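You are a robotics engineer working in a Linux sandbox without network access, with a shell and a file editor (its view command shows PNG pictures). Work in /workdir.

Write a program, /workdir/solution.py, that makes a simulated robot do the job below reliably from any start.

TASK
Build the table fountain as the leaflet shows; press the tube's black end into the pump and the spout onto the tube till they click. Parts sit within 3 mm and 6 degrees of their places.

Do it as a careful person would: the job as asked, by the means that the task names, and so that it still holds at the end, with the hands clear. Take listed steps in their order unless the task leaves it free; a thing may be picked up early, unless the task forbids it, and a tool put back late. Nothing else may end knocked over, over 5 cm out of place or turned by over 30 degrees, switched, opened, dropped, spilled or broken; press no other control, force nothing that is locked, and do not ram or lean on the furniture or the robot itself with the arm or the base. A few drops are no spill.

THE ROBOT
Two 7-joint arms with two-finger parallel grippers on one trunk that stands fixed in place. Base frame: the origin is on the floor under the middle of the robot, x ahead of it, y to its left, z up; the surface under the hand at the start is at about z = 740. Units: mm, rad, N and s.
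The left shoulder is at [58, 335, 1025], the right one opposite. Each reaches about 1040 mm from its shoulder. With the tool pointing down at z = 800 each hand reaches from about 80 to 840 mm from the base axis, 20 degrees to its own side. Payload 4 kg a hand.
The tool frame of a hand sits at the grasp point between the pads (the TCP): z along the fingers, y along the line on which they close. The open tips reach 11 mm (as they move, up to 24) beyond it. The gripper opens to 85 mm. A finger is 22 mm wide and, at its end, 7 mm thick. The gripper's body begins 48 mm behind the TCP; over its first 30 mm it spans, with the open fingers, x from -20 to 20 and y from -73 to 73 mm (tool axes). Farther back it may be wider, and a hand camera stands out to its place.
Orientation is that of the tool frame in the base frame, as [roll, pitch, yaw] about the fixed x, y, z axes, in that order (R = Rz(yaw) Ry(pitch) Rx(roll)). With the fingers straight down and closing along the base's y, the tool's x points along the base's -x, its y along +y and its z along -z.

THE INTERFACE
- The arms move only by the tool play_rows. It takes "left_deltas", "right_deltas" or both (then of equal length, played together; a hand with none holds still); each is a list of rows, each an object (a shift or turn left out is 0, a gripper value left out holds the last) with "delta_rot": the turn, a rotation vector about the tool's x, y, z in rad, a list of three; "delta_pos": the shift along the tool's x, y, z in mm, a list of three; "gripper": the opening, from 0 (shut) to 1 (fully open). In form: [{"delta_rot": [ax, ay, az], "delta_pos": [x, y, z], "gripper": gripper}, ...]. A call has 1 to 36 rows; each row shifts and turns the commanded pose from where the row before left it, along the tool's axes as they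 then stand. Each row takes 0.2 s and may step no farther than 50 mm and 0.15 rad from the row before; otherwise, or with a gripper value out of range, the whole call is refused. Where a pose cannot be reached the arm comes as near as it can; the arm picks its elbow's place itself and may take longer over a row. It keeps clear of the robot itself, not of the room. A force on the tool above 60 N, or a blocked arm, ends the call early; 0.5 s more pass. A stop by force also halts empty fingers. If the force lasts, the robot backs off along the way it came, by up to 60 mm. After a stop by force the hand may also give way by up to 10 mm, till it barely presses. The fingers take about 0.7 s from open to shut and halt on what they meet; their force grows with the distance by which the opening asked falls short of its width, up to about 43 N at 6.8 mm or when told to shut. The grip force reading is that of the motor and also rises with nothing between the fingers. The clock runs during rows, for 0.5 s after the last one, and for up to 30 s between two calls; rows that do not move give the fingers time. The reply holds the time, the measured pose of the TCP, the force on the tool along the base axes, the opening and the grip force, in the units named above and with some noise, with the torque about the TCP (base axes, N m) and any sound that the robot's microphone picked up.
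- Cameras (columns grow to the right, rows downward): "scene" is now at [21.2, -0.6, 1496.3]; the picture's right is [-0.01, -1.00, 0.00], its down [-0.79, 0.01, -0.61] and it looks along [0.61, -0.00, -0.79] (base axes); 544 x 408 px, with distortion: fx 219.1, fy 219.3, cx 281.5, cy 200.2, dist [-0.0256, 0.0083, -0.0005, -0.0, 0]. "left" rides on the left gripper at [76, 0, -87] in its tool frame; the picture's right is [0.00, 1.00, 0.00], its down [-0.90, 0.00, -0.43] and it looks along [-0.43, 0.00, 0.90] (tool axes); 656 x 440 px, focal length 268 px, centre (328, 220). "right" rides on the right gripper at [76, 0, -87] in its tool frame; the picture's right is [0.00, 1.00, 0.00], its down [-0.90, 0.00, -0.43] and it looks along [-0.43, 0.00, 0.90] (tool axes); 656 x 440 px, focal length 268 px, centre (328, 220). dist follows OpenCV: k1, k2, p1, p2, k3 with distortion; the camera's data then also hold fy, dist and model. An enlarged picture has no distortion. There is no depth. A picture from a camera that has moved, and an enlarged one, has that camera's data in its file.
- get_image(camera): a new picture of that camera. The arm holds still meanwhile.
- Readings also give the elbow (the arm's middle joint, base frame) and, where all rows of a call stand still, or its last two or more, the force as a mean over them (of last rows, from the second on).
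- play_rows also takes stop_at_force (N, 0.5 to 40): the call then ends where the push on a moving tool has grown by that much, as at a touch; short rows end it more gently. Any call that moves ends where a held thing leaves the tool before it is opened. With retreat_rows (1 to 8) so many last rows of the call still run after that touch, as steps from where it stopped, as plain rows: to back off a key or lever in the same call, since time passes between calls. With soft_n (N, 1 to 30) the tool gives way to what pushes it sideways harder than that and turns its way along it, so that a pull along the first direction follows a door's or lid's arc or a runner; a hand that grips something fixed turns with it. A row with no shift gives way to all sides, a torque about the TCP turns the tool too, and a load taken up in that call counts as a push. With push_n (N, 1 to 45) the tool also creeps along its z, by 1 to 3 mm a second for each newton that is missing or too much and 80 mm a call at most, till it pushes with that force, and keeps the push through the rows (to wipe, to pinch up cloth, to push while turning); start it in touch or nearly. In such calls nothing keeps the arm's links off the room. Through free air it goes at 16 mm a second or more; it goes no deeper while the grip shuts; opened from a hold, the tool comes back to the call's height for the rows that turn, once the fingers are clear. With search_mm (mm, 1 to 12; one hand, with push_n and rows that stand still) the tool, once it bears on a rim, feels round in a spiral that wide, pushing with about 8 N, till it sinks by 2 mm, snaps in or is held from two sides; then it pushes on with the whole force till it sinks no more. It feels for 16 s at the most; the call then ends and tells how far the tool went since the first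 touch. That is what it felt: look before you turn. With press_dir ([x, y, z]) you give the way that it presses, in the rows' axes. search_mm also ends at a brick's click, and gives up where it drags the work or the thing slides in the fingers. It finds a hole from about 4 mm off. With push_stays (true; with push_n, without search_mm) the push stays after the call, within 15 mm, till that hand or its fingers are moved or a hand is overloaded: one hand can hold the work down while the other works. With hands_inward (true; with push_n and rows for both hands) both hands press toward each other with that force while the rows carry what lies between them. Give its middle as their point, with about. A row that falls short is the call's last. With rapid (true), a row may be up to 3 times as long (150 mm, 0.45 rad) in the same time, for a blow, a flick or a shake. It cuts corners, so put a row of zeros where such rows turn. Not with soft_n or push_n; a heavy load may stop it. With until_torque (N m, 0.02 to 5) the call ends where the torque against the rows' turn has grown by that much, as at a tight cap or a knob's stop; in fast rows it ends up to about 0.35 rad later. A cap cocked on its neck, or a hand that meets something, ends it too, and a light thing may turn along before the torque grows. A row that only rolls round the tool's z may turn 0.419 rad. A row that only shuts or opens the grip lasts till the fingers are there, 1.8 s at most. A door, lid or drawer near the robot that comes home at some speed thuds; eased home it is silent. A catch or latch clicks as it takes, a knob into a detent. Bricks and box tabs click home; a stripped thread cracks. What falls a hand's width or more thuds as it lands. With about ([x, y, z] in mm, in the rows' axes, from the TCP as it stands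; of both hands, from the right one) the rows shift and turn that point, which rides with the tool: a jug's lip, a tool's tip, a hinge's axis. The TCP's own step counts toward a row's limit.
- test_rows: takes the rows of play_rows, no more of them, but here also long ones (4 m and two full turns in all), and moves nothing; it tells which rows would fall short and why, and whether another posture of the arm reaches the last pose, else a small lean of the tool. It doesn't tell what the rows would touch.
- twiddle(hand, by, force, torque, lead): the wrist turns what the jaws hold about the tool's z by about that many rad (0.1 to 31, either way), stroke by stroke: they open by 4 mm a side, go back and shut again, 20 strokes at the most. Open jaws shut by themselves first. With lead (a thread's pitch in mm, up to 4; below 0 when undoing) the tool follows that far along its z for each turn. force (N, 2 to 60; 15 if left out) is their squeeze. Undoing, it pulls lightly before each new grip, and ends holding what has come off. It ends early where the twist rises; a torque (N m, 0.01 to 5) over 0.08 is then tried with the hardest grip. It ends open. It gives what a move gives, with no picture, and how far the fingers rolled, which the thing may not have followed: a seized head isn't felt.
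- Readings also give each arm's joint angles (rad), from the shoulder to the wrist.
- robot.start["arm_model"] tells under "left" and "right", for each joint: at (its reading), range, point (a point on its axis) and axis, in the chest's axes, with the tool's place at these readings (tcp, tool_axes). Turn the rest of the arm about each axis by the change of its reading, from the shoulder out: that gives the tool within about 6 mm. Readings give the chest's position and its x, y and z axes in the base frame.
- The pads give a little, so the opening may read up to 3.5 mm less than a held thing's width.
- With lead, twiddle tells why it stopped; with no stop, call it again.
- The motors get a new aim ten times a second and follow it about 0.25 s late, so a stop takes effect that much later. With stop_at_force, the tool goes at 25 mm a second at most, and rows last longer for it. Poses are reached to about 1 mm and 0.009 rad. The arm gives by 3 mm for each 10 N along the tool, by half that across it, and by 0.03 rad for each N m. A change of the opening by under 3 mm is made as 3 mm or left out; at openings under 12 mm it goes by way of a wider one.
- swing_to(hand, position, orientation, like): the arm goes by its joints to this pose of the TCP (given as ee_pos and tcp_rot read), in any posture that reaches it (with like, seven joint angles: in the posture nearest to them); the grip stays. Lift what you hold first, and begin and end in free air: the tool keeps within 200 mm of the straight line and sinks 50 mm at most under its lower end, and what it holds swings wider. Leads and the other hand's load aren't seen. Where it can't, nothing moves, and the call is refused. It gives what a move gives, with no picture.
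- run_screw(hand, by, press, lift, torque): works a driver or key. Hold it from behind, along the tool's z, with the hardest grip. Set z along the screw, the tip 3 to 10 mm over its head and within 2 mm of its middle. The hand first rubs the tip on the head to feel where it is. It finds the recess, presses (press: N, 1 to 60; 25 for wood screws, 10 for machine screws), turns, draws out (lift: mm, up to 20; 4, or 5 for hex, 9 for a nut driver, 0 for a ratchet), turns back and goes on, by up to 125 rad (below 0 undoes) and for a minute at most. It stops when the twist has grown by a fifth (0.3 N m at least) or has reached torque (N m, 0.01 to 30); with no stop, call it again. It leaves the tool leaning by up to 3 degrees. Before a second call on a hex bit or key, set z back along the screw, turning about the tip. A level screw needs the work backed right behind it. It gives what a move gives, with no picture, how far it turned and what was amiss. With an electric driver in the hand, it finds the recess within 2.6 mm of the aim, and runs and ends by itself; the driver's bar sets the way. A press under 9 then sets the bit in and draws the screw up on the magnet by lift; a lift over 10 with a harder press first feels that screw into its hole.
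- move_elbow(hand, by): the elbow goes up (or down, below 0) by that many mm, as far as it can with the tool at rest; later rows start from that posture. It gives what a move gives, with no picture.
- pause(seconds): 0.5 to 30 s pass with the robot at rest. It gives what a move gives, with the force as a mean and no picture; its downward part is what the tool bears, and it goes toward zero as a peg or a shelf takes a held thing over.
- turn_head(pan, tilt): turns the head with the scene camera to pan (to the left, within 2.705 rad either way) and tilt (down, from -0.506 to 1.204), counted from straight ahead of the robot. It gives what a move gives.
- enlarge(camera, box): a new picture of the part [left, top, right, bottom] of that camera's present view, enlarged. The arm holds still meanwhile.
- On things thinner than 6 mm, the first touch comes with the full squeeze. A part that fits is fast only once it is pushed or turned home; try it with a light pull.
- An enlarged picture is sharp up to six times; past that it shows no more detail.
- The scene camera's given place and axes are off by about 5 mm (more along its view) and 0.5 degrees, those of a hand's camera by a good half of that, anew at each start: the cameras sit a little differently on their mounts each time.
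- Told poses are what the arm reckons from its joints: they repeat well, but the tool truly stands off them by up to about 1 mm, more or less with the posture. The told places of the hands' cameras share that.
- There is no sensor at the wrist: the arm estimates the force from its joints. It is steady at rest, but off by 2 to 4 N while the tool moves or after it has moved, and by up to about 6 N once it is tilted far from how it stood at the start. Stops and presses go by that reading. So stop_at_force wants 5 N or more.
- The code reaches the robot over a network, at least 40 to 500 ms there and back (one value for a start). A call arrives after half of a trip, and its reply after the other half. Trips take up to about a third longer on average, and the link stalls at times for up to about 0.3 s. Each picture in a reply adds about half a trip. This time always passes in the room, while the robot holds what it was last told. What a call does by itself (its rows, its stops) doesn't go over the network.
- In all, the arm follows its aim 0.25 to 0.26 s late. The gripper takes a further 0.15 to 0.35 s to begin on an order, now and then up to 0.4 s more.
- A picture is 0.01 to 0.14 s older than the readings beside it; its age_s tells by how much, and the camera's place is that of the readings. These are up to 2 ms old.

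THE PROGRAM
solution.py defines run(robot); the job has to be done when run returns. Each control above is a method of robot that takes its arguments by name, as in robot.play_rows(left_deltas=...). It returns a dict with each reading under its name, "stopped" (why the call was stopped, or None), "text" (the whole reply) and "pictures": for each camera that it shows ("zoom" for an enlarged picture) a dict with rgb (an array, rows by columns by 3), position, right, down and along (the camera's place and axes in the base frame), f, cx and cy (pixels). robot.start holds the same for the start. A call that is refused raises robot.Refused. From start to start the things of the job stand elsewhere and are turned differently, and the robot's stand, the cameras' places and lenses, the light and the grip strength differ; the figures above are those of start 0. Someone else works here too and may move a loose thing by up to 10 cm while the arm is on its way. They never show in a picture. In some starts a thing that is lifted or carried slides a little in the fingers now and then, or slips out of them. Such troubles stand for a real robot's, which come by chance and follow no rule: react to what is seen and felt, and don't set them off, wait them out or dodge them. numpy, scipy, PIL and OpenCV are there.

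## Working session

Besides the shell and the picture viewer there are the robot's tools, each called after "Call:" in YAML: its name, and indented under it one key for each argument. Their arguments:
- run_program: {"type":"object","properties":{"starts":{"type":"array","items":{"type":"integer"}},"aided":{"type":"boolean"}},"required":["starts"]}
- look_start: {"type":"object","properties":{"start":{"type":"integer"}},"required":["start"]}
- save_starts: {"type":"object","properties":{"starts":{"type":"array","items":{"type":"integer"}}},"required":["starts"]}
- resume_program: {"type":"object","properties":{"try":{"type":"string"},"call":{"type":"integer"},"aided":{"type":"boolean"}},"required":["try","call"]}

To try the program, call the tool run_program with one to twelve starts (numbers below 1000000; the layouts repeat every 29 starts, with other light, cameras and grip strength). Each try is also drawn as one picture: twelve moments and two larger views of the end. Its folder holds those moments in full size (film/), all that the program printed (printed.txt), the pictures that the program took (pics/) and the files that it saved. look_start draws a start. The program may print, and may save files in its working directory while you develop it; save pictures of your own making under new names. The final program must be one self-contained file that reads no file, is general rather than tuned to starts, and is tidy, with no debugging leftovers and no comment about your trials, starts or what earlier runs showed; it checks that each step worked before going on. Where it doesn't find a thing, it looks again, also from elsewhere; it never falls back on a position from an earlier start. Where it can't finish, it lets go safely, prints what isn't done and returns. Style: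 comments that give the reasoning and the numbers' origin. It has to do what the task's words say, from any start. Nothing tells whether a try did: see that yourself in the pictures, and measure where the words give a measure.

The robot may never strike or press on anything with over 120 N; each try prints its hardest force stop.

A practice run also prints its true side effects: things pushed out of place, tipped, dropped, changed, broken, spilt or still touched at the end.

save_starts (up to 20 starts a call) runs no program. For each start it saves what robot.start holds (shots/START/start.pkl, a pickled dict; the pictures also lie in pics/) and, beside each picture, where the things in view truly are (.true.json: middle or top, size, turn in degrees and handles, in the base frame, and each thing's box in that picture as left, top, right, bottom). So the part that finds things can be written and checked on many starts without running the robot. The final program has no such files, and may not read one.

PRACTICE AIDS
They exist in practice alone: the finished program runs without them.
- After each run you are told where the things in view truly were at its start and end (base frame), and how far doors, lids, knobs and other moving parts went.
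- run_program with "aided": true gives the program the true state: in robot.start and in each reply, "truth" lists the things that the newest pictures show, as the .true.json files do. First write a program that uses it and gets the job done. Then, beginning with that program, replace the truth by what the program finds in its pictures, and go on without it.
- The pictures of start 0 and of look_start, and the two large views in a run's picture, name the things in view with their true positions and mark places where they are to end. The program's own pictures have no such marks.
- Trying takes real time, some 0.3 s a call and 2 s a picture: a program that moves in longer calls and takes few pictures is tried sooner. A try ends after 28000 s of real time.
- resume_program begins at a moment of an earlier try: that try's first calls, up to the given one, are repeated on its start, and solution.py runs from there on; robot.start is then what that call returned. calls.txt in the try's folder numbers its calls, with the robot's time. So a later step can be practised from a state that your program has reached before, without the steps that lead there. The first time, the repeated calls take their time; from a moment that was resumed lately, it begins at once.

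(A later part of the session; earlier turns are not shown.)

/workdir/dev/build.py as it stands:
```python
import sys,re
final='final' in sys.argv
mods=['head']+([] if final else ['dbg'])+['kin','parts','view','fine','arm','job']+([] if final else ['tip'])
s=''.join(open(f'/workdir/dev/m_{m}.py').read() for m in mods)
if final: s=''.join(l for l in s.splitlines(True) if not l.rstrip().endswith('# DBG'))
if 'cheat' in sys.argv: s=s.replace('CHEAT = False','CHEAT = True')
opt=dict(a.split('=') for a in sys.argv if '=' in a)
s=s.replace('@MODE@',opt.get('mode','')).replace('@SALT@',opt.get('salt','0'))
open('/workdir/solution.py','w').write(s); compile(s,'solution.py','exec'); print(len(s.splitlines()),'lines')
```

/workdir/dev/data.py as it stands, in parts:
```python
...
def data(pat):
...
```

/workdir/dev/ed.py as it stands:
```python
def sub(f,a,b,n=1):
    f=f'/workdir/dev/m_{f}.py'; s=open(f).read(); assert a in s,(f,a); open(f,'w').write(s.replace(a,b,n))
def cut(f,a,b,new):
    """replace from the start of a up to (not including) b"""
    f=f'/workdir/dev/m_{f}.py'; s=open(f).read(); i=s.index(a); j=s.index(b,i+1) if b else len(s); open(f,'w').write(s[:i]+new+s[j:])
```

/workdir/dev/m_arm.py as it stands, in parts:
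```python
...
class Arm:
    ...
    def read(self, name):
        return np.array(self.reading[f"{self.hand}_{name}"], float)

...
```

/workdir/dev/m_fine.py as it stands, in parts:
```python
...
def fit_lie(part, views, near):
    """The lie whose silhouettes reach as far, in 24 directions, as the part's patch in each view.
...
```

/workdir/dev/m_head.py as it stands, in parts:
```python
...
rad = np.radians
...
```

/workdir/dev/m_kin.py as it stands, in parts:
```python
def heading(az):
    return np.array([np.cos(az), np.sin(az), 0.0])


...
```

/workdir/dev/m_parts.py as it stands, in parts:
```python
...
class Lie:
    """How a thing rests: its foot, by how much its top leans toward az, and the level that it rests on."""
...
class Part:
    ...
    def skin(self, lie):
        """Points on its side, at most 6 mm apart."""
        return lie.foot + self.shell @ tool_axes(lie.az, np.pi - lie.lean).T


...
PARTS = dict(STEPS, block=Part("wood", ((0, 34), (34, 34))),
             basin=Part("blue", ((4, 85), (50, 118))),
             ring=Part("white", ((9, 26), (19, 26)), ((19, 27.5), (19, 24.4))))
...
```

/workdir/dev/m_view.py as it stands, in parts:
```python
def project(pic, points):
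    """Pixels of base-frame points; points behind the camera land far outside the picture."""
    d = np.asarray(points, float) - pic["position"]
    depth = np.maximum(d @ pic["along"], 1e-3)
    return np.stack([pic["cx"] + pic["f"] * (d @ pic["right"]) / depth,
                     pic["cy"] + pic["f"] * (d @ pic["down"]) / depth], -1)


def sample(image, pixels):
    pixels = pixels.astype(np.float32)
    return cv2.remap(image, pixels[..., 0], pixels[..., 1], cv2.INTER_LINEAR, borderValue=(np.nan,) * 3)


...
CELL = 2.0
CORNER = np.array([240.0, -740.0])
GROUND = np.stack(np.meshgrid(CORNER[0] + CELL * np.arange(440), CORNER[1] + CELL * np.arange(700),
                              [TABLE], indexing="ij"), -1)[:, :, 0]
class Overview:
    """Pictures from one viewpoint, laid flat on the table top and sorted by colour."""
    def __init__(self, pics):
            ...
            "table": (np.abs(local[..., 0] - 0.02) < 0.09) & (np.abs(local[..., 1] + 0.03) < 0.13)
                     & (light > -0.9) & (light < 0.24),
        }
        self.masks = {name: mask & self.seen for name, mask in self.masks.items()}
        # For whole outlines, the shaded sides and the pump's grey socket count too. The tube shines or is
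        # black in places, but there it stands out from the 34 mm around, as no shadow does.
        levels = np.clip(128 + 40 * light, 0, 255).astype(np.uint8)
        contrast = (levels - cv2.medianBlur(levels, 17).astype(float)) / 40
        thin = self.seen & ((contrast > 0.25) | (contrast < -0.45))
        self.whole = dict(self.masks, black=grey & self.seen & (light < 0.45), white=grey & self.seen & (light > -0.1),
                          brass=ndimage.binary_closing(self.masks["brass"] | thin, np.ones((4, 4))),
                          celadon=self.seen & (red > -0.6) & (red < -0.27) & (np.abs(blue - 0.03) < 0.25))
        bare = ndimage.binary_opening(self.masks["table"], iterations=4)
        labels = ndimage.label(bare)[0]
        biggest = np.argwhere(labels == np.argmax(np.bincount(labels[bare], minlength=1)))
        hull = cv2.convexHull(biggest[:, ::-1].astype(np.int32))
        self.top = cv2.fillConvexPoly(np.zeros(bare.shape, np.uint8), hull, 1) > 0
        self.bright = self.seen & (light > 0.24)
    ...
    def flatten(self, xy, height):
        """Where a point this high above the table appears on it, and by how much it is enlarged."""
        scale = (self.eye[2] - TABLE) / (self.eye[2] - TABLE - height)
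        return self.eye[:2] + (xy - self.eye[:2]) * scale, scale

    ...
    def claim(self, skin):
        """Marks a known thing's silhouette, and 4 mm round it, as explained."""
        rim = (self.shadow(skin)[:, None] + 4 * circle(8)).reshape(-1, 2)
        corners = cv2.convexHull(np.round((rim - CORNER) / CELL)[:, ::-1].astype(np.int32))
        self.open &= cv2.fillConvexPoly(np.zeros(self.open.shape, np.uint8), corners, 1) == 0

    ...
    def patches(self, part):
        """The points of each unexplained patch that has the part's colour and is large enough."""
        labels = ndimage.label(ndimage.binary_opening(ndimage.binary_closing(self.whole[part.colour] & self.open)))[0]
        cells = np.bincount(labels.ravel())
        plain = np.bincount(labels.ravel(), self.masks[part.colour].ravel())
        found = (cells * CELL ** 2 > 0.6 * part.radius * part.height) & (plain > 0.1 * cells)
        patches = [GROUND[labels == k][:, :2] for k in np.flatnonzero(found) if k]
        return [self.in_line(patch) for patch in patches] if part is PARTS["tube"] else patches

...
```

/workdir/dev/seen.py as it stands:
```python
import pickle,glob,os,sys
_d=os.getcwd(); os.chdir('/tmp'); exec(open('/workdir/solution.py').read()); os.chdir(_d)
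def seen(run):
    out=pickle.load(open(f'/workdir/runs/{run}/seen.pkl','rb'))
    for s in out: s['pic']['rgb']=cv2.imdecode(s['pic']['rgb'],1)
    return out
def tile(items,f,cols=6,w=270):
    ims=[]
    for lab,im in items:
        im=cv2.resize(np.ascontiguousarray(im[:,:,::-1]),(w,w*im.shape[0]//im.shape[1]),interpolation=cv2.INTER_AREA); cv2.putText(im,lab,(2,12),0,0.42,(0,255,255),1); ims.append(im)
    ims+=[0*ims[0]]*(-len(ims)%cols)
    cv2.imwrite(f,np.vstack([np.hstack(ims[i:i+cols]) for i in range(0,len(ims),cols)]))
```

View /tmp/a.png

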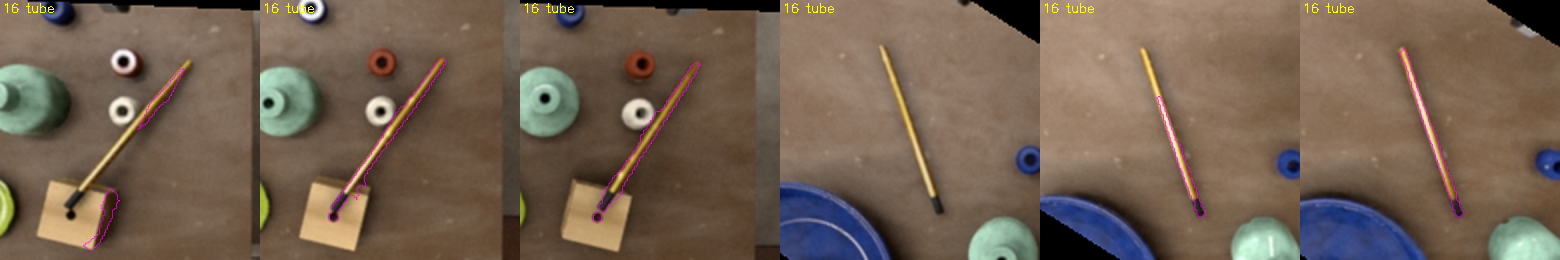

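```bash
cd /workdir && cat dev/data.py; cat > /tmp/t5.py <<'E'
exec(open('/workdir/dev/data.py').read())
D=[d for d in data('018_start16') if d['kind']=='hand' and abs(d['point'][0]-453)<3][:1]
items=[]
for d in D:
    for pic in d['wide']:
        v=Overview([pic])
        flat=np.nan_to_num(sample(pic['rgb'].astype(np.float32),project(pic,GROUND))).astype(np.uint8)
        i,j=((np.array([453,88])-CORNER)/CELL).astype(int); n=100
        c=lambda a: np.pad(a,[(n,n),(n,n)]+[(0,0)]*(a.ndim-2))[i:i+2*n,j:j+2*n]
        items.append(('flat',cv2.resize(c(flat),(400,400))))
        for m in (v.masks['brass'],v.whole['brass'],v.masks['table']):
            items.append(('m',cv2.resize(np.dstack([c(m).astype(np.uint8)*255]*3),(400,400),interpolation=0)))
        for k in range(-90,91,20):
            p=np.array([453,88])+k*heading(rad(19))[:2]
            q=v.flatten(p,8)[0]; a,b=np.round((q-CORNER)/CELL).astype(int)
            print(k,v.tone[a,b-2:b+3].round(2).tolist())
        print()
tile(items,'/tmp/a.png',cols=4,w=330)
E
python3 /tmp/t5.py
```

```text
exec(open('/workdir/dev/seen.py').read())
def data(pat):
    out=[]
    for f in sorted(glob.glob(f'/workdir/runs/{pat}/data.pkl')):
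        for d in pickle.load(open(f,'rb')):
            d['run']=f.split('/')[-2]
            for k in ('pics','wide','tiles'):
                for p in d.get(k,[]): p['rgb']=cv2.imdecode(p['rgb'],1)
            out.append(d)
    return out
-90 [[-0.03999999910593033, -0.14000000059604645, 0.25], [-0.07000000029802322, -0.12999999523162842, 0.5299999713897705], [-0.05000000074505806, -0.20000000298023224, 0.49000000953674316], [0.029999999329447746, -0.3700000047683716, 0.11999999731779099], [0.10000000149011612, -0.4000000059604645, -0.27000001072883606]]
-70 [[0.009999999776482582, -0.14000000059604645, 0.07999999821186066], [-0.009999999776482582, -0.15000000596046448, 0.3400000035762787], [-0.029999999329447746, -0.1599999964237213, 0.5199999809265137], [0.009999999776482582, -0.30000001192092896, 0.3499999940395355], [0.07000000029802322, -0.44999998807907104, -0.05999999865889549]]
-50 [[-0.009999999776482582, -0.10000000149011612, 0.15000000596046448], [-0.0, -0.30000001192092896, 0.20999999344348907], [-0.019999999552965164, -0.3799999952316284, 0.38999998569488525], [-0.019999999552965164, -0.4000000059604645, 0.41999998688697815], [-0.009999999776482582, -0.41999998688697815, 0.20999999344348907]]
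-30 [[0.019999999552965164, -0.3499999940395355, 0.10000000149011612], [-0.0, -0.41999998688697815, 0.30000001192092896], [-0.029999999329447746, -0.36000001430511475, 0.44999998807907104], [-0.019999999552965164, -0.36000001430511475, 0.28999999165534973], [0.05000000074505806, -0.3700000047683716, -0.10000000149011612]]
-10 [[0.029999999329447746, -0.30000001192092896, 0.0], [-0.0, -0.4300000071525574, 0.20999999344348907], [-0.029999999329447746, -0.4099999964237213, 0.46000000834465027], [-0.019999999552965164, -0.4300000071525574, 0.4099999964237213], [0.03999999910593033, -0.5400000214576721, 0.019999999552965164]]
10 [[0.009999999776482582, -0.10999999940395355, 0.07000000029802322], [0.019999999552965164, -0.23000000417232513, 0.20999999344348907], [-0.029999999329447746, -0.18000000715255737, 0.47999998927116394], [-0.05000000074505806, -0.17000000178813934, 0.5600000023841858], [0.009999999776482582, -0.3199999928474426, 0.2199999988079071]]
30 [[-0.009999999776482582, -0.23000000417232513, 0.25], [-0.05999999865889549, -0.10999999940395355, 0.5699999928474426], [-0.07999999821186066, -0.05999999865889549, 0.6299999952316284], [-0.029999999329447746, -0.18000000715255737, 0.3100000023841858], [0.07000000029802322, -0.4000000059604645, -0.2199999988079071]]
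50 [[-0.009999999776482582, -0.20999999344348907, 0.10000000149011612], [-0.05999999865889549, -0.17000000178813934, 0.44999998807907104], [-0.09000000357627869, -0.05999999865889549, 0.6299999952316284], [-0.07000000029802322, -0.05000000074505806, 0.5], [0.029999999329447746, -0.23000000417232513, 0.0]]
70 [[-0.019999999552965164, -0.03999999910593033, -0.03999999910593033], [-0.07999999821186066, -0.07999999821186066, 0.3400000035762787], [-0.09000000357627869, -0.14000000059604645, 0.5899999737739563], [-0.07999999821186066, -0.25, 0.5199999809265137], [-0.029999999329447746, -0.44999998807907104, 0.11999999731779099]]
90 [[-0.03999999910593033, 0.09000000357627869, -0.38999998569488525], [-0.07000000029802322, 0.1599999964237213, -0.6899999976158142], [-0.10999999940395355, 0.20999999344348907, -0.8500000238418579], [-0.10999999940395355, 0.1899999976158142, -1.100000023841858], [-0.029999999329447746, 0.09000000357627869, -1.2100000381469727]]

-90 [[0.019999999552965164, -0.4000000059604645, 0.25], [-0.019999999552965164, -0.3700000047683716, 0.5], [-0.05000000074505806, -0.3199999928474426, 0.5099999904632568], [-0.009999999776482582, -0.36000001430511475, 0.15000000596046448], [0.029999999329447746, -0.27000001072883606, -0.1599999964237213]]
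-70 [[-0.0, -0.38999998569488525, 0.3100000023841858], [-0.03999999910593033, -0.38999998569488525, 0.5199999809265137], [-0.029999999329447746, -0.4099999964237213, 0.49000000953674316], [0.019999999552965164, -0.5, 0.17000000178813934], [0.05999999865889549, -0.41999998688697815, -0.1899999976158142]]
-50 [[-0.009999999776482582, -0.23999999463558197, 0.30000001192092896], [-0.05999999865889549, -0.25, 0.5400000214576721], [-0.07999999821186066, -0.23000000417232513, 0.6299999952316284], [-0.019999999552965164, -0.3499999940395355, 0.3400000035762787], [0.05999999865889549, -0.41999998688697815, -0.05999999865889549]]
-30 [[-0.05999999865889549, -0.15000000596046448, 0.5299999713897705], [-0.10999999940395355, -0.07000000029802322, 0.7099999785423279], [-0.07999999821186066, -0.07999999821186066, 0.6000000238418579], [0.009999999776482582, -0.25, 0.17000000178813934], [0.05000000074505806, -0.27000001072883606, -0.14000000059604645]]
-10 [[-0.07999999821186066, -0.10999999940395355, 0.5400000214576721], [-0.11999999731779099, -0.029999999329447746, 0.7300000190734863], [-0.10999999940395355, -0.019999999552965164, 0.6399999856948853], [-0.019999999552965164, -0.14000000059604645, 0.18000000715255737], [0.07999999821186066, -0.28999999165534973, -0.28999999165534973]]
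10 [[-0.07000000029802322, -0.05999999865889549, 0.46000000834465027], [-0.10999999940395355, -0.05999999865889549, 0.699999988079071], [-0.11999999731779099, -0.10999999940395355, 0.6899999976158142], [-0.07000000029802322, -0.23999999463558197, 0.41999998688697815], [0.029999999329447746, -0.4099999964237213, -0.03999999910593033]]
30 [[-0.07999999821186066, -0.05000000074505806, 0.5799999833106995], [-0.05999999865889549, -0.14000000059604645, 0.6299999952316284], [-0.009999999776482582, -0.3499999940395355, 0.38999998569488525], [0.07999999821186066, -0.6600000262260437, -0.11999999731779099], [0.10000000149011612, -0.5299999713897705, -0.38999998569488525]]
50 [[-0.07999999821186066, -0.03999999910593033, 0.5], [-0.07000000029802322, -0.10999999940395355, 0.6000000238418579], [-0.0, -0.3100000023841858, 0.3100000023841858], [0.10000000149011612, -0.6299999952316284, -0.20000000298023224], [0.15000000596046448, -0.6499999761581421, -0.5600000023841858]]
70 [[-0.029999999329447746, -0.28999999165534973, 0.14000000059604645], [-0.05999999865889549, -0.3100000023841858, 0.44999998807907104], [-0.019999999552965164, -0.46000000834465027, 0.30000001192092896], [0.05000000074505806, -0.6899999976158142, -0.07999999821186066], [0.12999999523162842, -0.7699999809265137, -0.4699999988079071]]
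90 [[-0.05999999865889549, 0.15000000596046448, -0.6100000143051147], [-0.09000000357627869, 0.23000000417232513, -0.7900000214576721], [-0.10000000149011612, 0.23000000417232513, -0.9800000190734863], [-0.05000000074505806, 0.14000000059604645, -1.090000033378601], [-0.009999999776482582, 0.05999999865889549, -0.6899999976158142]]

-90 [[-0.0, -0.46000000834465027, 0.36000001430511475], [-0.019999999552965164, -0.4300000071525574, 0.41999998688697815], [0.019999999552965164, -0.5199999809265137, 0.11999999731779099], [0.07999999821186066, -0.550000011920929, -0.30000001192092896], [0.07000000029802322, -0.20999999344348907, -0.33000001311302185]]
-70 [[-0.029999999329447746, -0.25999999046325684, 0.4399999976158142], [-0.07000000029802322, -0.18000000715255737, 0.6100000143051147], [-0.05999999865889549, -0.20000000298023224, 0.46000000834465027], [0.009999999776482582, -0.3400000035762787, -0.009999999776482582], [0.07000000029802322, -0.30000001192092896, -0.3100000023841858]]
-50 [[-0.07999999821186066, -0.09000000357627869, 0.6700000166893005], [-0.07999999821186066, -0.07000000029802322, 0.5199999809265137], [-0.009999999776482582, -0.1599999964237213, 0.09000000357627869], [0.03999999910593033, -0.1599999964237213, -0.20000000298023224], [0.0, -0.03999999910593033, -0.17000000178813934]]
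-30 [[-0.10999999940395355, -0.03999999910593033, 0.6899999976158142], [-0.10999999940395355, -0.029999999329447746, 0.6800000071525574], [-0.05999999865889549, -0.10000000149011612, 0.33000001311302185], [0.029999999329447746, -0.20000000298023224, -0.10999999940395355], [0.03999999910593033, -0.12999999523162842, -0.20999999344348907]]
-10 [[-0.10000000149011612, -0.05999999865889549, 0.6700000166893005], [-0.10000000149011612, -0.12999999523162842, 0.6299999952316284], [-0.05999999865889549, -0.25, 0.3100000023841858], [0.03999999910593033, -0.4099999964237213, -0.20000000298023224], [0.07000000029802322, -0.25, -0.3199999928474426]]
10 [[-0.05000000074505806, -0.14000000059604645, 0.5899999737739563], [0.0, -0.3499999940395355, 0.3199999928474426], [0.07999999821186066, -0.5899999737739563, -0.15000000596046448], [0.10000000149011612, -0.41999998688697815, -0.38999998569488525], [0.05999999865889549, -0.12999999523162842, -0.2800000011920929]]
30 [[-0.07000000029802322, -0.07000000029802322, 0.5799999833106995], [-0.019999999552965164, -0.23999999463558197, 0.36000001430511475], [0.05999999865889549, -0.47999998927116394, -0.05999999865889549], [0.05999999865889549, -0.3700000047683716, -0.23999999463558197], [-0.009999999776482582, -0.07000000029802322, -0.05000000074505806]]
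50 [[-0.05000000074505806, -0.30000001192092896, 0.4000000059604645], [-0.009999999776482582, -0.4699999988079071, 0.23000000417232513], [0.03999999910593033, -0.6600000262260437, -0.10999999940395355], [0.07999999821186066, -0.5699999928474426, -0.33000001311302185], [0.05999999865889549, -0.23000000417232513, -0.2800000011920929]]
70 [[0.03999999910593033, -0.5699999928474426, 0.11999999731779099], [0.07000000029802322, -0.7300000190734863, -0.10999999940395355], [0.10999999940395355, -0.7300000190734863, -0.36000001430511475], [0.11999999731779099, -0.38999998569488525, -0.38999998569488525], [0.07000000029802322, -0.10000000149011612, -0.25999999046325684]]
90 [[-0.10999999940395355, 0.20999999344348907, -0.8899999856948853], [-0.12999999523162842, 0.25, -0.9300000071525574], [-0.07999999821186066, 0.20000000298023224, -1.0199999809265137], [-0.009999999776482582, 0.07000000029802322, -0.800000011920929], [-0.0, 0.009999999776482582, -0.38999998569488525]]
```

View /tmp/a.png

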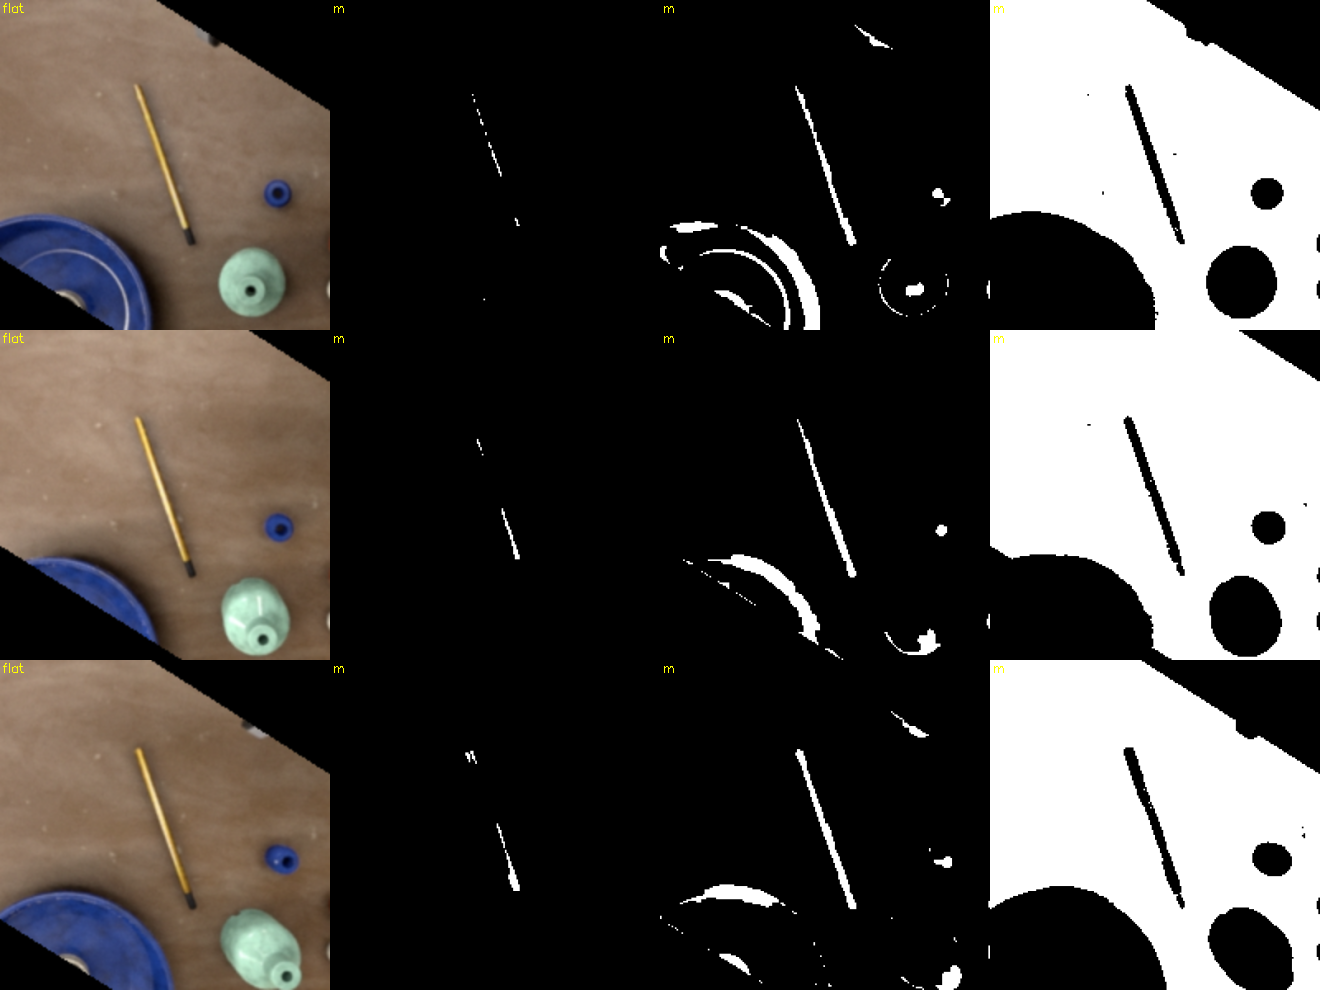

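```bash
cd /workdir && cat dev/seen.py | head -30; cat > /tmp/t6.py <<'E'
import sys,os
os.environ['OMP_NUM_THREADS']='1'; os.environ['OPENBLAS_NUM_THREADS']='1'
exec(open('/workdir/dev/data.py').read())
from multiprocessing import Pool
last=[None]
def log(*a): last[0]=a
D=[d for d in data('01[5-9]*') if d['kind']=='hand' and d['name']=='tube']
got=set(); E=[]
for d in D:
    key=(d['run'],tuple(np.round(d['point']/15)))
    if key in got: continue
    got.add(key); E.append(d)
def one(k):
    d=E[k]; name='tube'; part=PARTS[name]; T=d['true'][name]
    views=[Overview([dict(p,rgb=p['rgb'][:270]) if p['rgb'].shape[0]>400 else p]) for p in d['wide']]
    for v in views:
        for o,f in d['lies'].items():
            if o!=name and (o in (*d['built'],'ring') or PARTS[o].colour==part.colour): v.claim(PARTS[o].skin(Lie(f)))
    last[0]=('',)*4
    lie=fit_lie(part,views,d['point'])
    dist=np.linalg.norm(d['point'][:2]-T['centre'][:2])
    s=f"{d['run']} d={dist:4.0f} tilt {T['tilt']} {last[0][2:4]} "
    if lie: s+=f" OK err {(lie.foot+101*lie.axis-T['centre']).round(1)}"
    return s if dist<130 or lie else None
with Pool(8) as p:
    for s in p.map(one,range(len(E))):
        if s: print(s)
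E
nproc; time python3 /tmp/t6.py
```

```text
import pickle,glob,os,sys
_d=os.getcwd(); os.chdir('/tmp'); exec(open('/workdir/solution.py').read()); os.chdir(_d)
def seen(run):
    out=pickle.load(open(f'/workdir/runs/{run}/seen.pkl','rb'))
    for s in out: s['pic']['rgb']=cv2.imdecode(s['pic']['rgb'],1)
    return out
def tile(items,f,cols=6,w=270):
    ims=[]
    for lab,im in items:
        im=cv2.resize(np.ascontiguousarray(im[:,:,::-1]),(w,w*im.shape[0]//im.shape[1]),interpolation=cv2.INTER_AREA); cv2.putText(im,lab,(2,12),0,0.42,(0,255,255),1); ims.append(im)
    ims+=[0*ims[0]]*(-len(ims)%cols)
    cv2.imwrite(f,np.vstack([np.hstack(ims[i:i+cols]) for i in range(0,len(ims),cols)]))
2
015_start1 d=  10 tilt 90 (3, 'share 0.89 lean 88 az 269 off -5.3 mid')  OK err [ 1.2  3.7 -2.5]
015_start1 d=   8 tilt 90 (3, 'share 0.88 lean 91 az 89 off -6.4 mid')  OK err [ 1.8  3.7 -5.2]
015_start1 d=  23 tilt 71 (3, 'share 0.96 lean 109 az 116 off -0.9 mid')  OK err [1.7 1.1 0.1]
015_start1 d=   4 tilt 71 (3, 'share 0.93 lean 71 az 295 off -1.0 mid')  OK err [1.4 1.2 1.1]
015_start1 d=  25 tilt 71 (3, 'share 0.87 lean 109 az 116 off -0.7 mid')  OK err [2.2 0.9 1. ]
015_start1 d=   6 tilt 71 (3, 'share 0.96 lean 109 az 116 off -1.0 mid')  OK err [1.4 1.5 1. ]
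015_start1 d=   6 tilt 71 (3, 'share 0.92 lean 71 az 296 off -0.9 mid')  OK err [1.9 0.7 0.4]
015_start12 d=   3 tilt 90 (3, 'share 1.00 lean 90 az 198 off -2.3 mid')  OK err [ 0.3  0.8 -2.3]
015_start17 d=   7 tilt 90 (3, 'share 1.00 lean 90 az 91 off -0.7 mid')  OK err [ 1.5 -0.  -0.5]
015_start3 d=   2 tilt 90 (3, 'share 1.00 lean 90 az 203 off -1.7 mid')  OK err [ 0.1  2.  -1.8]
015_start5 d=   6 tilt 90 (3, 'share 0.99 lean 90 az 238 off -3.1 mid')  OK err [ 1.5  1.2 -2.4]
015_start8 d=   2 tilt 90 (3, 'share 1.00 lean 90 az 120 off -0.9 mid')  OK err [ 1.3 -0.9 -1.1]
015_start8 d=   2 tilt 90 (3, 'share 1.00 lean 91 az 120 off -1.6 mid')  OK err [ 1.3 -0.3 -0.3]
015_start8 d=   2 tilt 90 (3, 'share 1.00 lean 90 az 299 off -0.9 mid')  OK err [ 1.6 -0.2 -1.1]
016_start1 d=  30 tilt 108 (3, 'share 0.93 lean 108 az 0 off -4.1 mid')  OK err [ 1.2  3.1 -4.4]
016_start10 d=   7 tilt 101 (3, 'share 0.95 lean 99 az 16 off 0.7 mid')  OK err [-4.   0.3 -3.3]
016_start13 d=   6 tilt 101 (3, 'share 0.43 lean 99 az 353 off 6.8 mid')  OK err [-12.9   2.3   3.5]
016_start13 d=  28 tilt 101 (3, 'share 0.80 lean 98 az -6 off 0.7 mid')  OK err [-4.8  1.4 -4.6]
016_start18 d=  16 tilt 102 (3, 'share 0.17 lean 86 az -20 off 8.9 mid') 
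016_start18 d=  87 tilt 102 (3, 'share 0.33 lean 90 az 344 off -7.3 mid') 
016_start18 d=  42 tilt 102 (3, 'share 0.17 lean 88 az 343 off 0.4 mid') 
016_start18 d=  25 tilt 102 (3, 'share 0.39 lean 84 az 341 off 0.4 mid') 
016_start18 d=  99 tilt 102 (3, 'share 0.35 lean 90 az 166 off -26.1 mid') 
016_start18 d=  16 tilt 102 (3, 'share 0.20 lean 86 az 340 off 8.2 mid') 
016_start18 d=  86 tilt 102 (3, 'share 0.19 lean 90 az -18 off -24.8 mid') 
016_start18 d=  21 tilt 102 (3, 'share 0.40 lean 86 az -19 off 0.4 mid') 
016_start18 d= 105 tilt 102 (3, 'share 0.39 lean 119 az 160 off -76.1 mid') 
016_start18 d=  97 tilt 102 (3, 'share 0.32 lean 90 az 346 off -26.9 mid') 
016_start18 d=  85 tilt 102 (3, 'share 0.17 lean 90 az 343 off -19.5 mid') 
016_start18 d=  82 tilt 102 (3, 'share 0.29 lean 90 az 163 off -0.9 mid') 
016_start18 d=  78 tilt 102 (3, 'share 0.31 lean 90 az 166 off -1.5 mid') 
016_start18 d= 117 tilt 102 (3, 'share 0.31 lean 138 az 142 off -125.8 mid') 
016_start18 d=  90 tilt 102 (3, 'share 0.35 lean 111 az 161 off -52.9 mid') 
016_start8 d=  30 tilt 101 (3, 'share 0.67 lean 80 az 172 off -1.4 mid')  OK err [ 1.5  1.1 -3.6]
016_start8 d=  23 tilt 101 (3, 'share 0.72 lean 79 az 172 off -1.0 mid')  OK err [ 1.1  0.9 -0.1]
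016_start9 d=  12 tilt 102 (3, 'share 0.52 lean 90 az 162 off 28.0 mid')  OK err [-17.2   6.1   8.4]
016_start9 d=  19 tilt 102 (3, 'share 0.52 lean 85 az 164 off 9.3 mid')  OK err [-1.5  0.2 -1.5]
016_start9 d=  53 tilt 102 (3, 'share 0.20 lean 80 az -16 off 1.5 mid') 
016_start9 d=  22 tilt 102 (3, 'share 0.57 lean 97 az 344 off 8.7 mid')  OK err [-0.5 -0.6  0.2]
016_start9 d=  52 tilt 102 (3, 'share 0.19 lean 86 az -18 off 3.8 mid') 
016_start9 d=  91 tilt 102 (3, 'share 0.35 lean 89 az -19 off -25.0 mid') 
018_start0 d=  34 tilt 93 (3, 'share 0.47 lean 89 az 866 off 29.8 mid')  OK err [ 4.6 -3.3  0.7]
018_start0 d=  31 tilt 93 (3, 'share 0.56 lean 91 az 147 off 31.2 mid') 
018_start0 d=   6 tilt 93 (3, 'share 0.48 lean 92 az 147 off 30.0 mid')  OK err [ 1.4 -1.5  2.6]
018_start14 d=  96 tilt 4 (3, 'share 0.31 lean -17 az -48 off -191.3 mid') 
018_start16 d=  19 tilt 101 (3, 'share 0.59 lean 88 az 326 off 10.1 mid')  OK err [12.1 -4.6 -5.7]
018_start16 d=   2 tilt 90 (2, 'share 0.73 lean 91 az 199 off -13.7 mid') 
018_start16 d=  66 tilt 90 (3, 'share 0.55 lean 51 az 28 off -124.5 mid') 
018_start19 d=  27 tilt 101 (3, 'share 0.81 lean 101 az 898 off -0.6 mid')  OK err [ 4.7  0.2 -0.7]
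018_start19 d=   1 tilt 90 (3, 'share 1.00 lean 90 az 236 off -1.2 mid')  OK err [ 1.5  0.4 -1.3]
018_start6 d=  30 tilt 101 (3, 'share 0.99 lean 99 az 214 off 1.2 mid')  OK err [ 6.5  4.  -2.9]
real	0m39.733s
user	1m11.697s
sys	0m1.829s
```

```bash
cd /workdir && cat > /tmp/e.py <<'E'
exec(open('/workdir/dev/ed.py').read())
sub('view','''        thin = self.seen & ((contrast > 0.25) | (contrast < -0.45))
''','''        thin = self.seen & ((contrast > 0.25) | (contrast < -0.45) | ((contrast > 0.1) & (local[..., 1] < -0.1)))
''')
sub('view','''        found = (cells * CELL ** 2 > 0.6 * part.radius * part.height) & (plain > 0.1 * cells)
''','''        found = (cells * CELL ** 2 > 0.6 * part.radius * part.height) & (plain > np.minimum(0.1 * cells, 10))
''')
E
python3 /tmp/e.py; python3 dev/build.py; python3 /tmp/t6.py | grep -v 016_start18
```

```text
1362 lines
015_start1 d=  10 tilt 90 (3, 'share 0.89 lean 89 az 269 off -4.0 mid')  OK err [ 1.2  2.5 -2.9]
015_start1 d=   8 tilt 90 (3, 'share 0.89 lean 90 az 269 off -6.1 mid')  OK err [ 1.9  3.1 -5.4]
015_start1 d=  23 tilt 71 (3, 'share 0.96 lean 109 az 116 off -0.9 mid')  OK err [1.7 1.1 0.1]
015_start1 d=   4 tilt 71 (3, 'share 0.96 lean 109 az 116 off -0.9 mid')  OK err [1.5 1.1 1. ]
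015_start1 d=  25 tilt 71 (3, 'share 0.87 lean 109 az 116 off -0.8 mid')  OK err [2.3 0.9 0.9]
015_start1 d=   6 tilt 71 (3, 'share 0.96 lean 71 az 296 off -0.8 mid')  OK err [1.7 1.1 0.5]
015_start1 d=   6 tilt 71 (3, 'share 0.96 lean 71 az 296 off -1.0 mid')  OK err [1.9 0.7 0.3]
015_start12 d=   3 tilt 90 (3, 'share 1.00 lean 90 az 18 off -1.7 mid')  OK err [ 0.   0.6 -1.8]
015_start17 d=   7 tilt 90 (3, 'share 1.00 lean 90 az 91 off -0.7 mid')  OK err [ 1.5 -0.  -0.5]
015_start3 d=   2 tilt 90 (3, 'share 1.00 lean 90 az 203 off -1.6 mid')  OK err [ 0.2  1.8 -1.5]
015_start5 d=   6 tilt 90 (3, 'share 0.99 lean 91 az 238 off -3.2 mid')  OK err [ 1.4  1.1 -2.4]
015_start8 d=   2 tilt 90 (3, 'share 1.00 lean 90 az 120 off -0.9 mid')  OK err [ 1.4 -0.9 -1.1]
015_start8 d=   2 tilt 90 (3, 'share 1.00 lean 89 az 300 off -1.2 mid')  OK err [ 1.3 -0.4 -0.3]
015_start8 d=   2 tilt 90 (3, 'share 1.00 lean 90 az 119 off -0.8 mid')  OK err [ 1.5 -0.2 -1. ]
016_start1 d=  30 tilt 108 (3, 'share 0.93 lean 108 az 0 off -4.1 mid')  OK err [ 1.2  3.1 -4.4]
016_start10 d=   7 tilt 101 (3, 'share 0.95 lean 81 az 196 off 0.7 mid')  OK err [-4.   0.3 -3.3]
016_start13 d=   6 tilt 101 (3, 'share 0.41 lean 81 az 173 off 8.0 mid')  OK err [-13.8   2.    5.2]
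016_start13 d=  28 tilt 101 (3, 'share 0.77 lean 82 az 174 off 0.9 mid')  OK err [-4.8  1.4 -4.5]
016_start8 d=  30 tilt 101 (3, 'share 0.67 lean 80 az 172 off -1.5 mid')  OK err [ 1.5  1.1 -3.6]
016_start8 d=  23 tilt 101 (3, 'share 0.72 lean 79 az 172 off -0.5 mid')  OK err [ 1.2  1.  -0.4]
016_start9 d=  12 tilt 102 (3, 'share 0.51 lean 90 az -18 off 28.1 mid')  OK err [-16.4   5.6   8.5]
016_start9 d=  19 tilt 102 (3, 'share 0.36 lean 91 az -17 off 24.5 mid') 
016_start9 d=  53 tilt 102 (3, 'share 0.15 lean 80 az -16 off 1.5 mid') 
016_start9 d=  22 tilt 102 (3, 'share 0.41 lean 89 az 343 off 16.1 mid')  OK err [-6.2  2.4 -2.9]
016_start9 d=  52 tilt 102 (3, 'share 0.25 lean 93 az 163 off 15.0 mid') 
016_start9 d=  91 tilt 102 (3, 'share 0.60 lean 101 az -17 off -6.2 mid')  OK err [ 8.  -3.6 -7. ]
018_start0 d=  34 tilt 93 (3, 'share 0.44 lean 89 az 866 off 29.7 mid')  OK err [ 4.6 -3.3  0.7]
018_start0 d=  31 tilt 93 (3, 'share 0.56 lean 91 az 147 off 31.1 mid') 
018_start0 d=   6 tilt 93 (3, 'share 0.48 lean 92 az 147 off 29.7 mid')  OK err [ 1.4 -1.3  2.7]
018_start14 d=  96 tilt 4 (3, 'share 0.31 lean 9 az -10 off -182.7 mid') 
018_start16 d=  19 tilt 101 (3, 'share 0.68 lean 93 az 146 off 7.9 mid')  OK err [11.  -3.8 -5.3]
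018_start16 d=   2 tilt 90 (3, 'share 0.71 lean 103 az 201 off -47.0 mid') 
018_start16 d=  66 tilt 90 (3, 'share 0.84 lean 91 az 19 off -2.7 mid')  OK err [ 1.3  0.1 -1.8]
018_start19 d=  27 tilt 101 (3, 'share 0.64 lean 100 az 179 off 4.6 mid')  OK err [9.2 0.5 3. ]
018_start19 d=   1 tilt 90 (3, 'share 1.00 lean 90 az 236 off -1.0 mid')  OK err [ 1.3 -0.1 -1.1]
018_start6 d=  30 tilt 101 (3, 'share 0.77 lean 83 az 34 off 2.4 mid')  OK err [ 7.3  4.7 -3.8]
```

```bash
cd /workdir && cat > /tmp/e.py <<'E'
exec(open('/workdir/dev/ed.py').read())
sub('view',''' | ((contrast > 0.1) & (local[..., 1] < -0.1)))
''',''')
''')
sub('view','''        labels = ndimage.label(ndimage.binary_opening(ndimage.binary_closing(self.whole[part.colour] & self.open)))[0]
''','''        mask = ndimage.binary_closing(self.whole[part.colour] & self.open)
        labels = ndimage.label(mask if part is PARTS["tube"] else ndimage.binary_opening(mask))[0]
''')
E
python3 /tmp/e.py; python3 dev/build.py; python3 /tmp/t6.py | grep -v 016_start18 | tail -24
```

```text
1363 lines
015_start8 d=   2 tilt 90 (3, 'share 1.00 lean 90 az 120 off -1.3 mid')  OK err [ 1.5 -0.6 -0.6]
015_start8 d=   2 tilt 90 (3, 'share 1.00 lean 90 az 119 off -0.9 mid')  OK err [ 1.7 -0.3 -0.9]
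016_start1 d=  30 tilt 108 (3, 'share 0.93 lean 72 az 180 off -3.6 mid')  OK err [ 1.2  2.8 -3.2]
016_start10 d=   7 tilt 101 (3, 'share 0.95 lean 99 az 16 off 0.9 mid')  OK err [-3.9  0.4 -3.2]
016_start13 d=   6 tilt 101 (3, 'share 0.43 lean 99 az -7 off 8.6 mid')  OK err [-13.9   1.6   5.5]
016_start13 d=  28 tilt 101 (3, 'share 0.81 lean 98 az -6 off 0.8 mid')  OK err [-4.7  1.5 -4.3]
016_start8 d=  30 tilt 101 (3, 'share 0.67 lean 100 az -8 off -1.4 mid')  OK err [ 1.5  1.1 -3.6]
016_start8 d=  23 tilt 101 (3, 'share 0.45 lean 82 az 173 off 7.8 mid') 
016_start9 d=  12 tilt 102 (3, 'share 0.49 lean 90 az 162 off 28.1 mid')  OK err [-16.4   5.6   8.5]
016_start9 d=  19 tilt 102 (3, 'share 0.24 lean 87 az 343 off 37.3 mid') 
016_start9 d=  53 tilt 102 (3, 'share 0.17 lean 100 az 164 off 2.0 mid') 
016_start9 d=  22 tilt 102 (3, 'share 0.32 lean 82 az 163 off 23.1 mid') 
016_start9 d=  52 tilt 102 (3, 'share 0.44 lean 97 az 164 off 18.8 mid')  OK err [-27.8  12.3  10.4]
016_start9 d=  91 tilt 102 (3, 'share 0.56 lean 79 az 883 off -5.2 mid')  OK err [ 8.6 -3.7 -6.5]
018_start0 d=  34 tilt 93 (3, 'share 0.47 lean 89 az 146 off 29.8 mid')  OK err [ 4.6 -3.3  0.7]
018_start0 d=  31 tilt 93 (3, 'share 0.56 lean 91 az 147 off 31.2 mid') 
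018_start0 d=   6 tilt 93 (3, 'share 0.48 lean 88 az 327 off 30.0 mid')  OK err [ 1.4 -1.5  2.6]
018_start14 d=  96 tilt 4 (3, 'share 0.37 lean 13 az -41 off -169.1 mid') 
018_start16 d=  19 tilt 101 (3, 'share 0.63 lean 87 az -34 off 8.5 mid')  OK err [11.5 -4.1 -5.6]
018_start16 d=   2 tilt 90 (3, 'share 0.87 lean 90 az 380 off -2.1 mid')  OK err [ 1.7 -0.  -2.3]
018_start16 d=  66 tilt 90 (3, 'share 0.84 lean 90 az 19 off -2.6 mid')  OK err [ 1.7  0.5 -2.7]
018_start19 d=  27 tilt 101 (3, 'share 0.59 lean 79 az -1 off 2.7 mid')  OK err [7.8 0.6 2.1]
018_start19 d=   1 tilt 90 (3, 'share 1.00 lean 90 az 56 off -1.3 mid')  OK err [ 1.5  0.3 -1.2]
018_start6 d=  30 tilt 101 (3, 'share 0.77 lean 83 az 34 off 2.5 mid')  OK err [ 7.3  4.8 -3.8]
```

```bash
cd /workdir && cat > /tmp/e.py <<'E'
exec(open('/workdir/dev/ed.py').read())
sub('view','''        labels = ndimage.label(mask if part is PARTS["tube"] else ndimage.binary_opening(mask))[0]
''','''        labels = ndimage.label(ndimage.binary_opening(mask, np.ones((2, 2)) if part is PARTS["tube"] else None))[0]
''')
E
python3 /tmp/e.py; python3 dev/build.py; python3 /tmp/t6.py | grep -v 016_start18 | tail -24;  python3 /tmp/t1.py '01[68]*' tube
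```

```text
1363 lines
015_start8 d=   2 tilt 90 (3, 'share 1.00 lean 90 az 300 off -1.2 mid')  OK err [ 1.4 -0.5 -0.7]
015_start8 d=   2 tilt 90 (3, 'share 1.00 lean 90 az 299 off -1.0 mid')  OK err [ 1.8 -0.2 -0.9]
016_start1 d=  30 tilt 108 (3, 'share 0.93 lean 108 az 0 off -4.5 mid')  OK err [ 1.2  3.  -4.7]
016_start10 d=   7 tilt 101 (3, 'share 0.95 lean 99 az 16 off 0.8 mid')  OK err [-3.9  0.3 -3.3]
016_start13 d=   6 tilt 101 (3, 'share 0.45 lean 99 az -7 off 8.6 mid')  OK err [-14.    1.6   5.5]
016_start13 d=  28 tilt 101 (3, 'share 0.81 lean 98 az -6 off 0.1 mid')  OK err [-4.9  1.4 -4.6]
016_start8 d=  30 tilt 101 (3, 'share 0.67 lean 80 az 172 off -1.4 mid')  OK err [ 1.5  1.1 -3.6]
016_start8 d=  23 tilt 101 (3, 'share 0.72 lean 101 az -8 off -1.2 mid')  OK err [ 1.1  0.8 -1.3]
016_start9 d=  12 tilt 102 (3, 'share 0.49 lean 90 az -18 off 28.0 mid')  OK err [-16.3   5.6   8.4]
016_start9 d=  19 tilt 102 (3, 'share 0.48 lean 85 az 164 off 10.4 mid')  OK err [-1.5  0.6 -0.8]
016_start9 d=  53 tilt 102 (3, 'share 0.17 lean 80 az -16 off 1.8 mid') 
016_start9 d=  22 tilt 102 (3, 'share 0.60 lean 97 az -16 off 9.1 mid')  OK err [-0.5 -0.8  0.9]
016_start9 d=  52 tilt 102 (3, 'share 0.21 lean 82 az -16 off 0.9 mid') 
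016_start9 d=  91 tilt 102 (3, 'share 0.36 lean 89 az 341 off -24.8 mid') 
018_start0 d=  34 tilt 93 (3, 'share 0.44 lean 89 az 146 off 27.7 mid')  OK err [ 4.2 -2.6 -0.9]
018_start0 d=  31 tilt 93 (3, 'share 0.56 lean 89 az 327 off 30.7 mid') 
018_start0 d=   6 tilt 93 (3, 'share 0.48 lean 92 az 147 off 29.5 mid')  OK err [ 1.4 -1.6  2.4]
018_start14 d=  96 tilt 4 (3, 'share 0.24 lean 146 az 140 off -209.2 mid') 
018_start16 d=  19 tilt 101 (3, 'share 0.64 lean 93 az 146 off 6.9 mid')  OK err [11.5 -4.1 -6.5]
018_start16 d=   2 tilt 90 (3, 'share 0.67 lean 114 az 202 off -82.8 mid') 
018_start16 d=  66 tilt 90 (3, 'share 0.67 lean 120 az 203 off -100.0 mid') 
018_start19 d=  27 tilt 101 (3, 'share 0.77 lean 101 az 178 off 0.3 mid')  OK err [ 5.9  0.1 -0. ]
018_start19 d=   1 tilt 90 (3, 'share 1.00 lean 89 az 56 off -2.8 mid')  OK err [ 1.2  0.1 -1.7]
018_start6 d=  30 tilt 101 (3, 'share 0.77 lean 83 az 34 off 2.1 mid')  OK err [ 7.6  5.  -4.4]
('016_start1', 'tube') 3 [804.0, 337.0, 776.0] 108
('016_start10', 'tube') 3 [746.0, 248.0, 764.0] 101
('016_start13', 'tube') 3 [810.0, 219.0, 764.0] 101
('016_start18', 'tube') 3 [780.0, 163.0, 765.0] 102
('016_start8', 'tube') 3 [844.0, 267.0, 764.0] 101
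('016_start9', 'tube') 3 [807.0, 220.0, 765.0] 102
('018_start0', 'tube') 3 [660.0, 359.0, 775.0] 93
('018_start16', 'tube') 3 [621.0, 311.0, 764.0] 101
('018_start16', 'tube') 3 [453.0, 88.0, 745.0] 90
('018_start19', 'tube') 3 [575.0, 232.0, 764.0] 101
('018_start19', 'tube') 3 [494.0, 88.0, 745.0] 90
('018_start6', 'tube') 3 [525.0, 226.0, 764.0] 101
```

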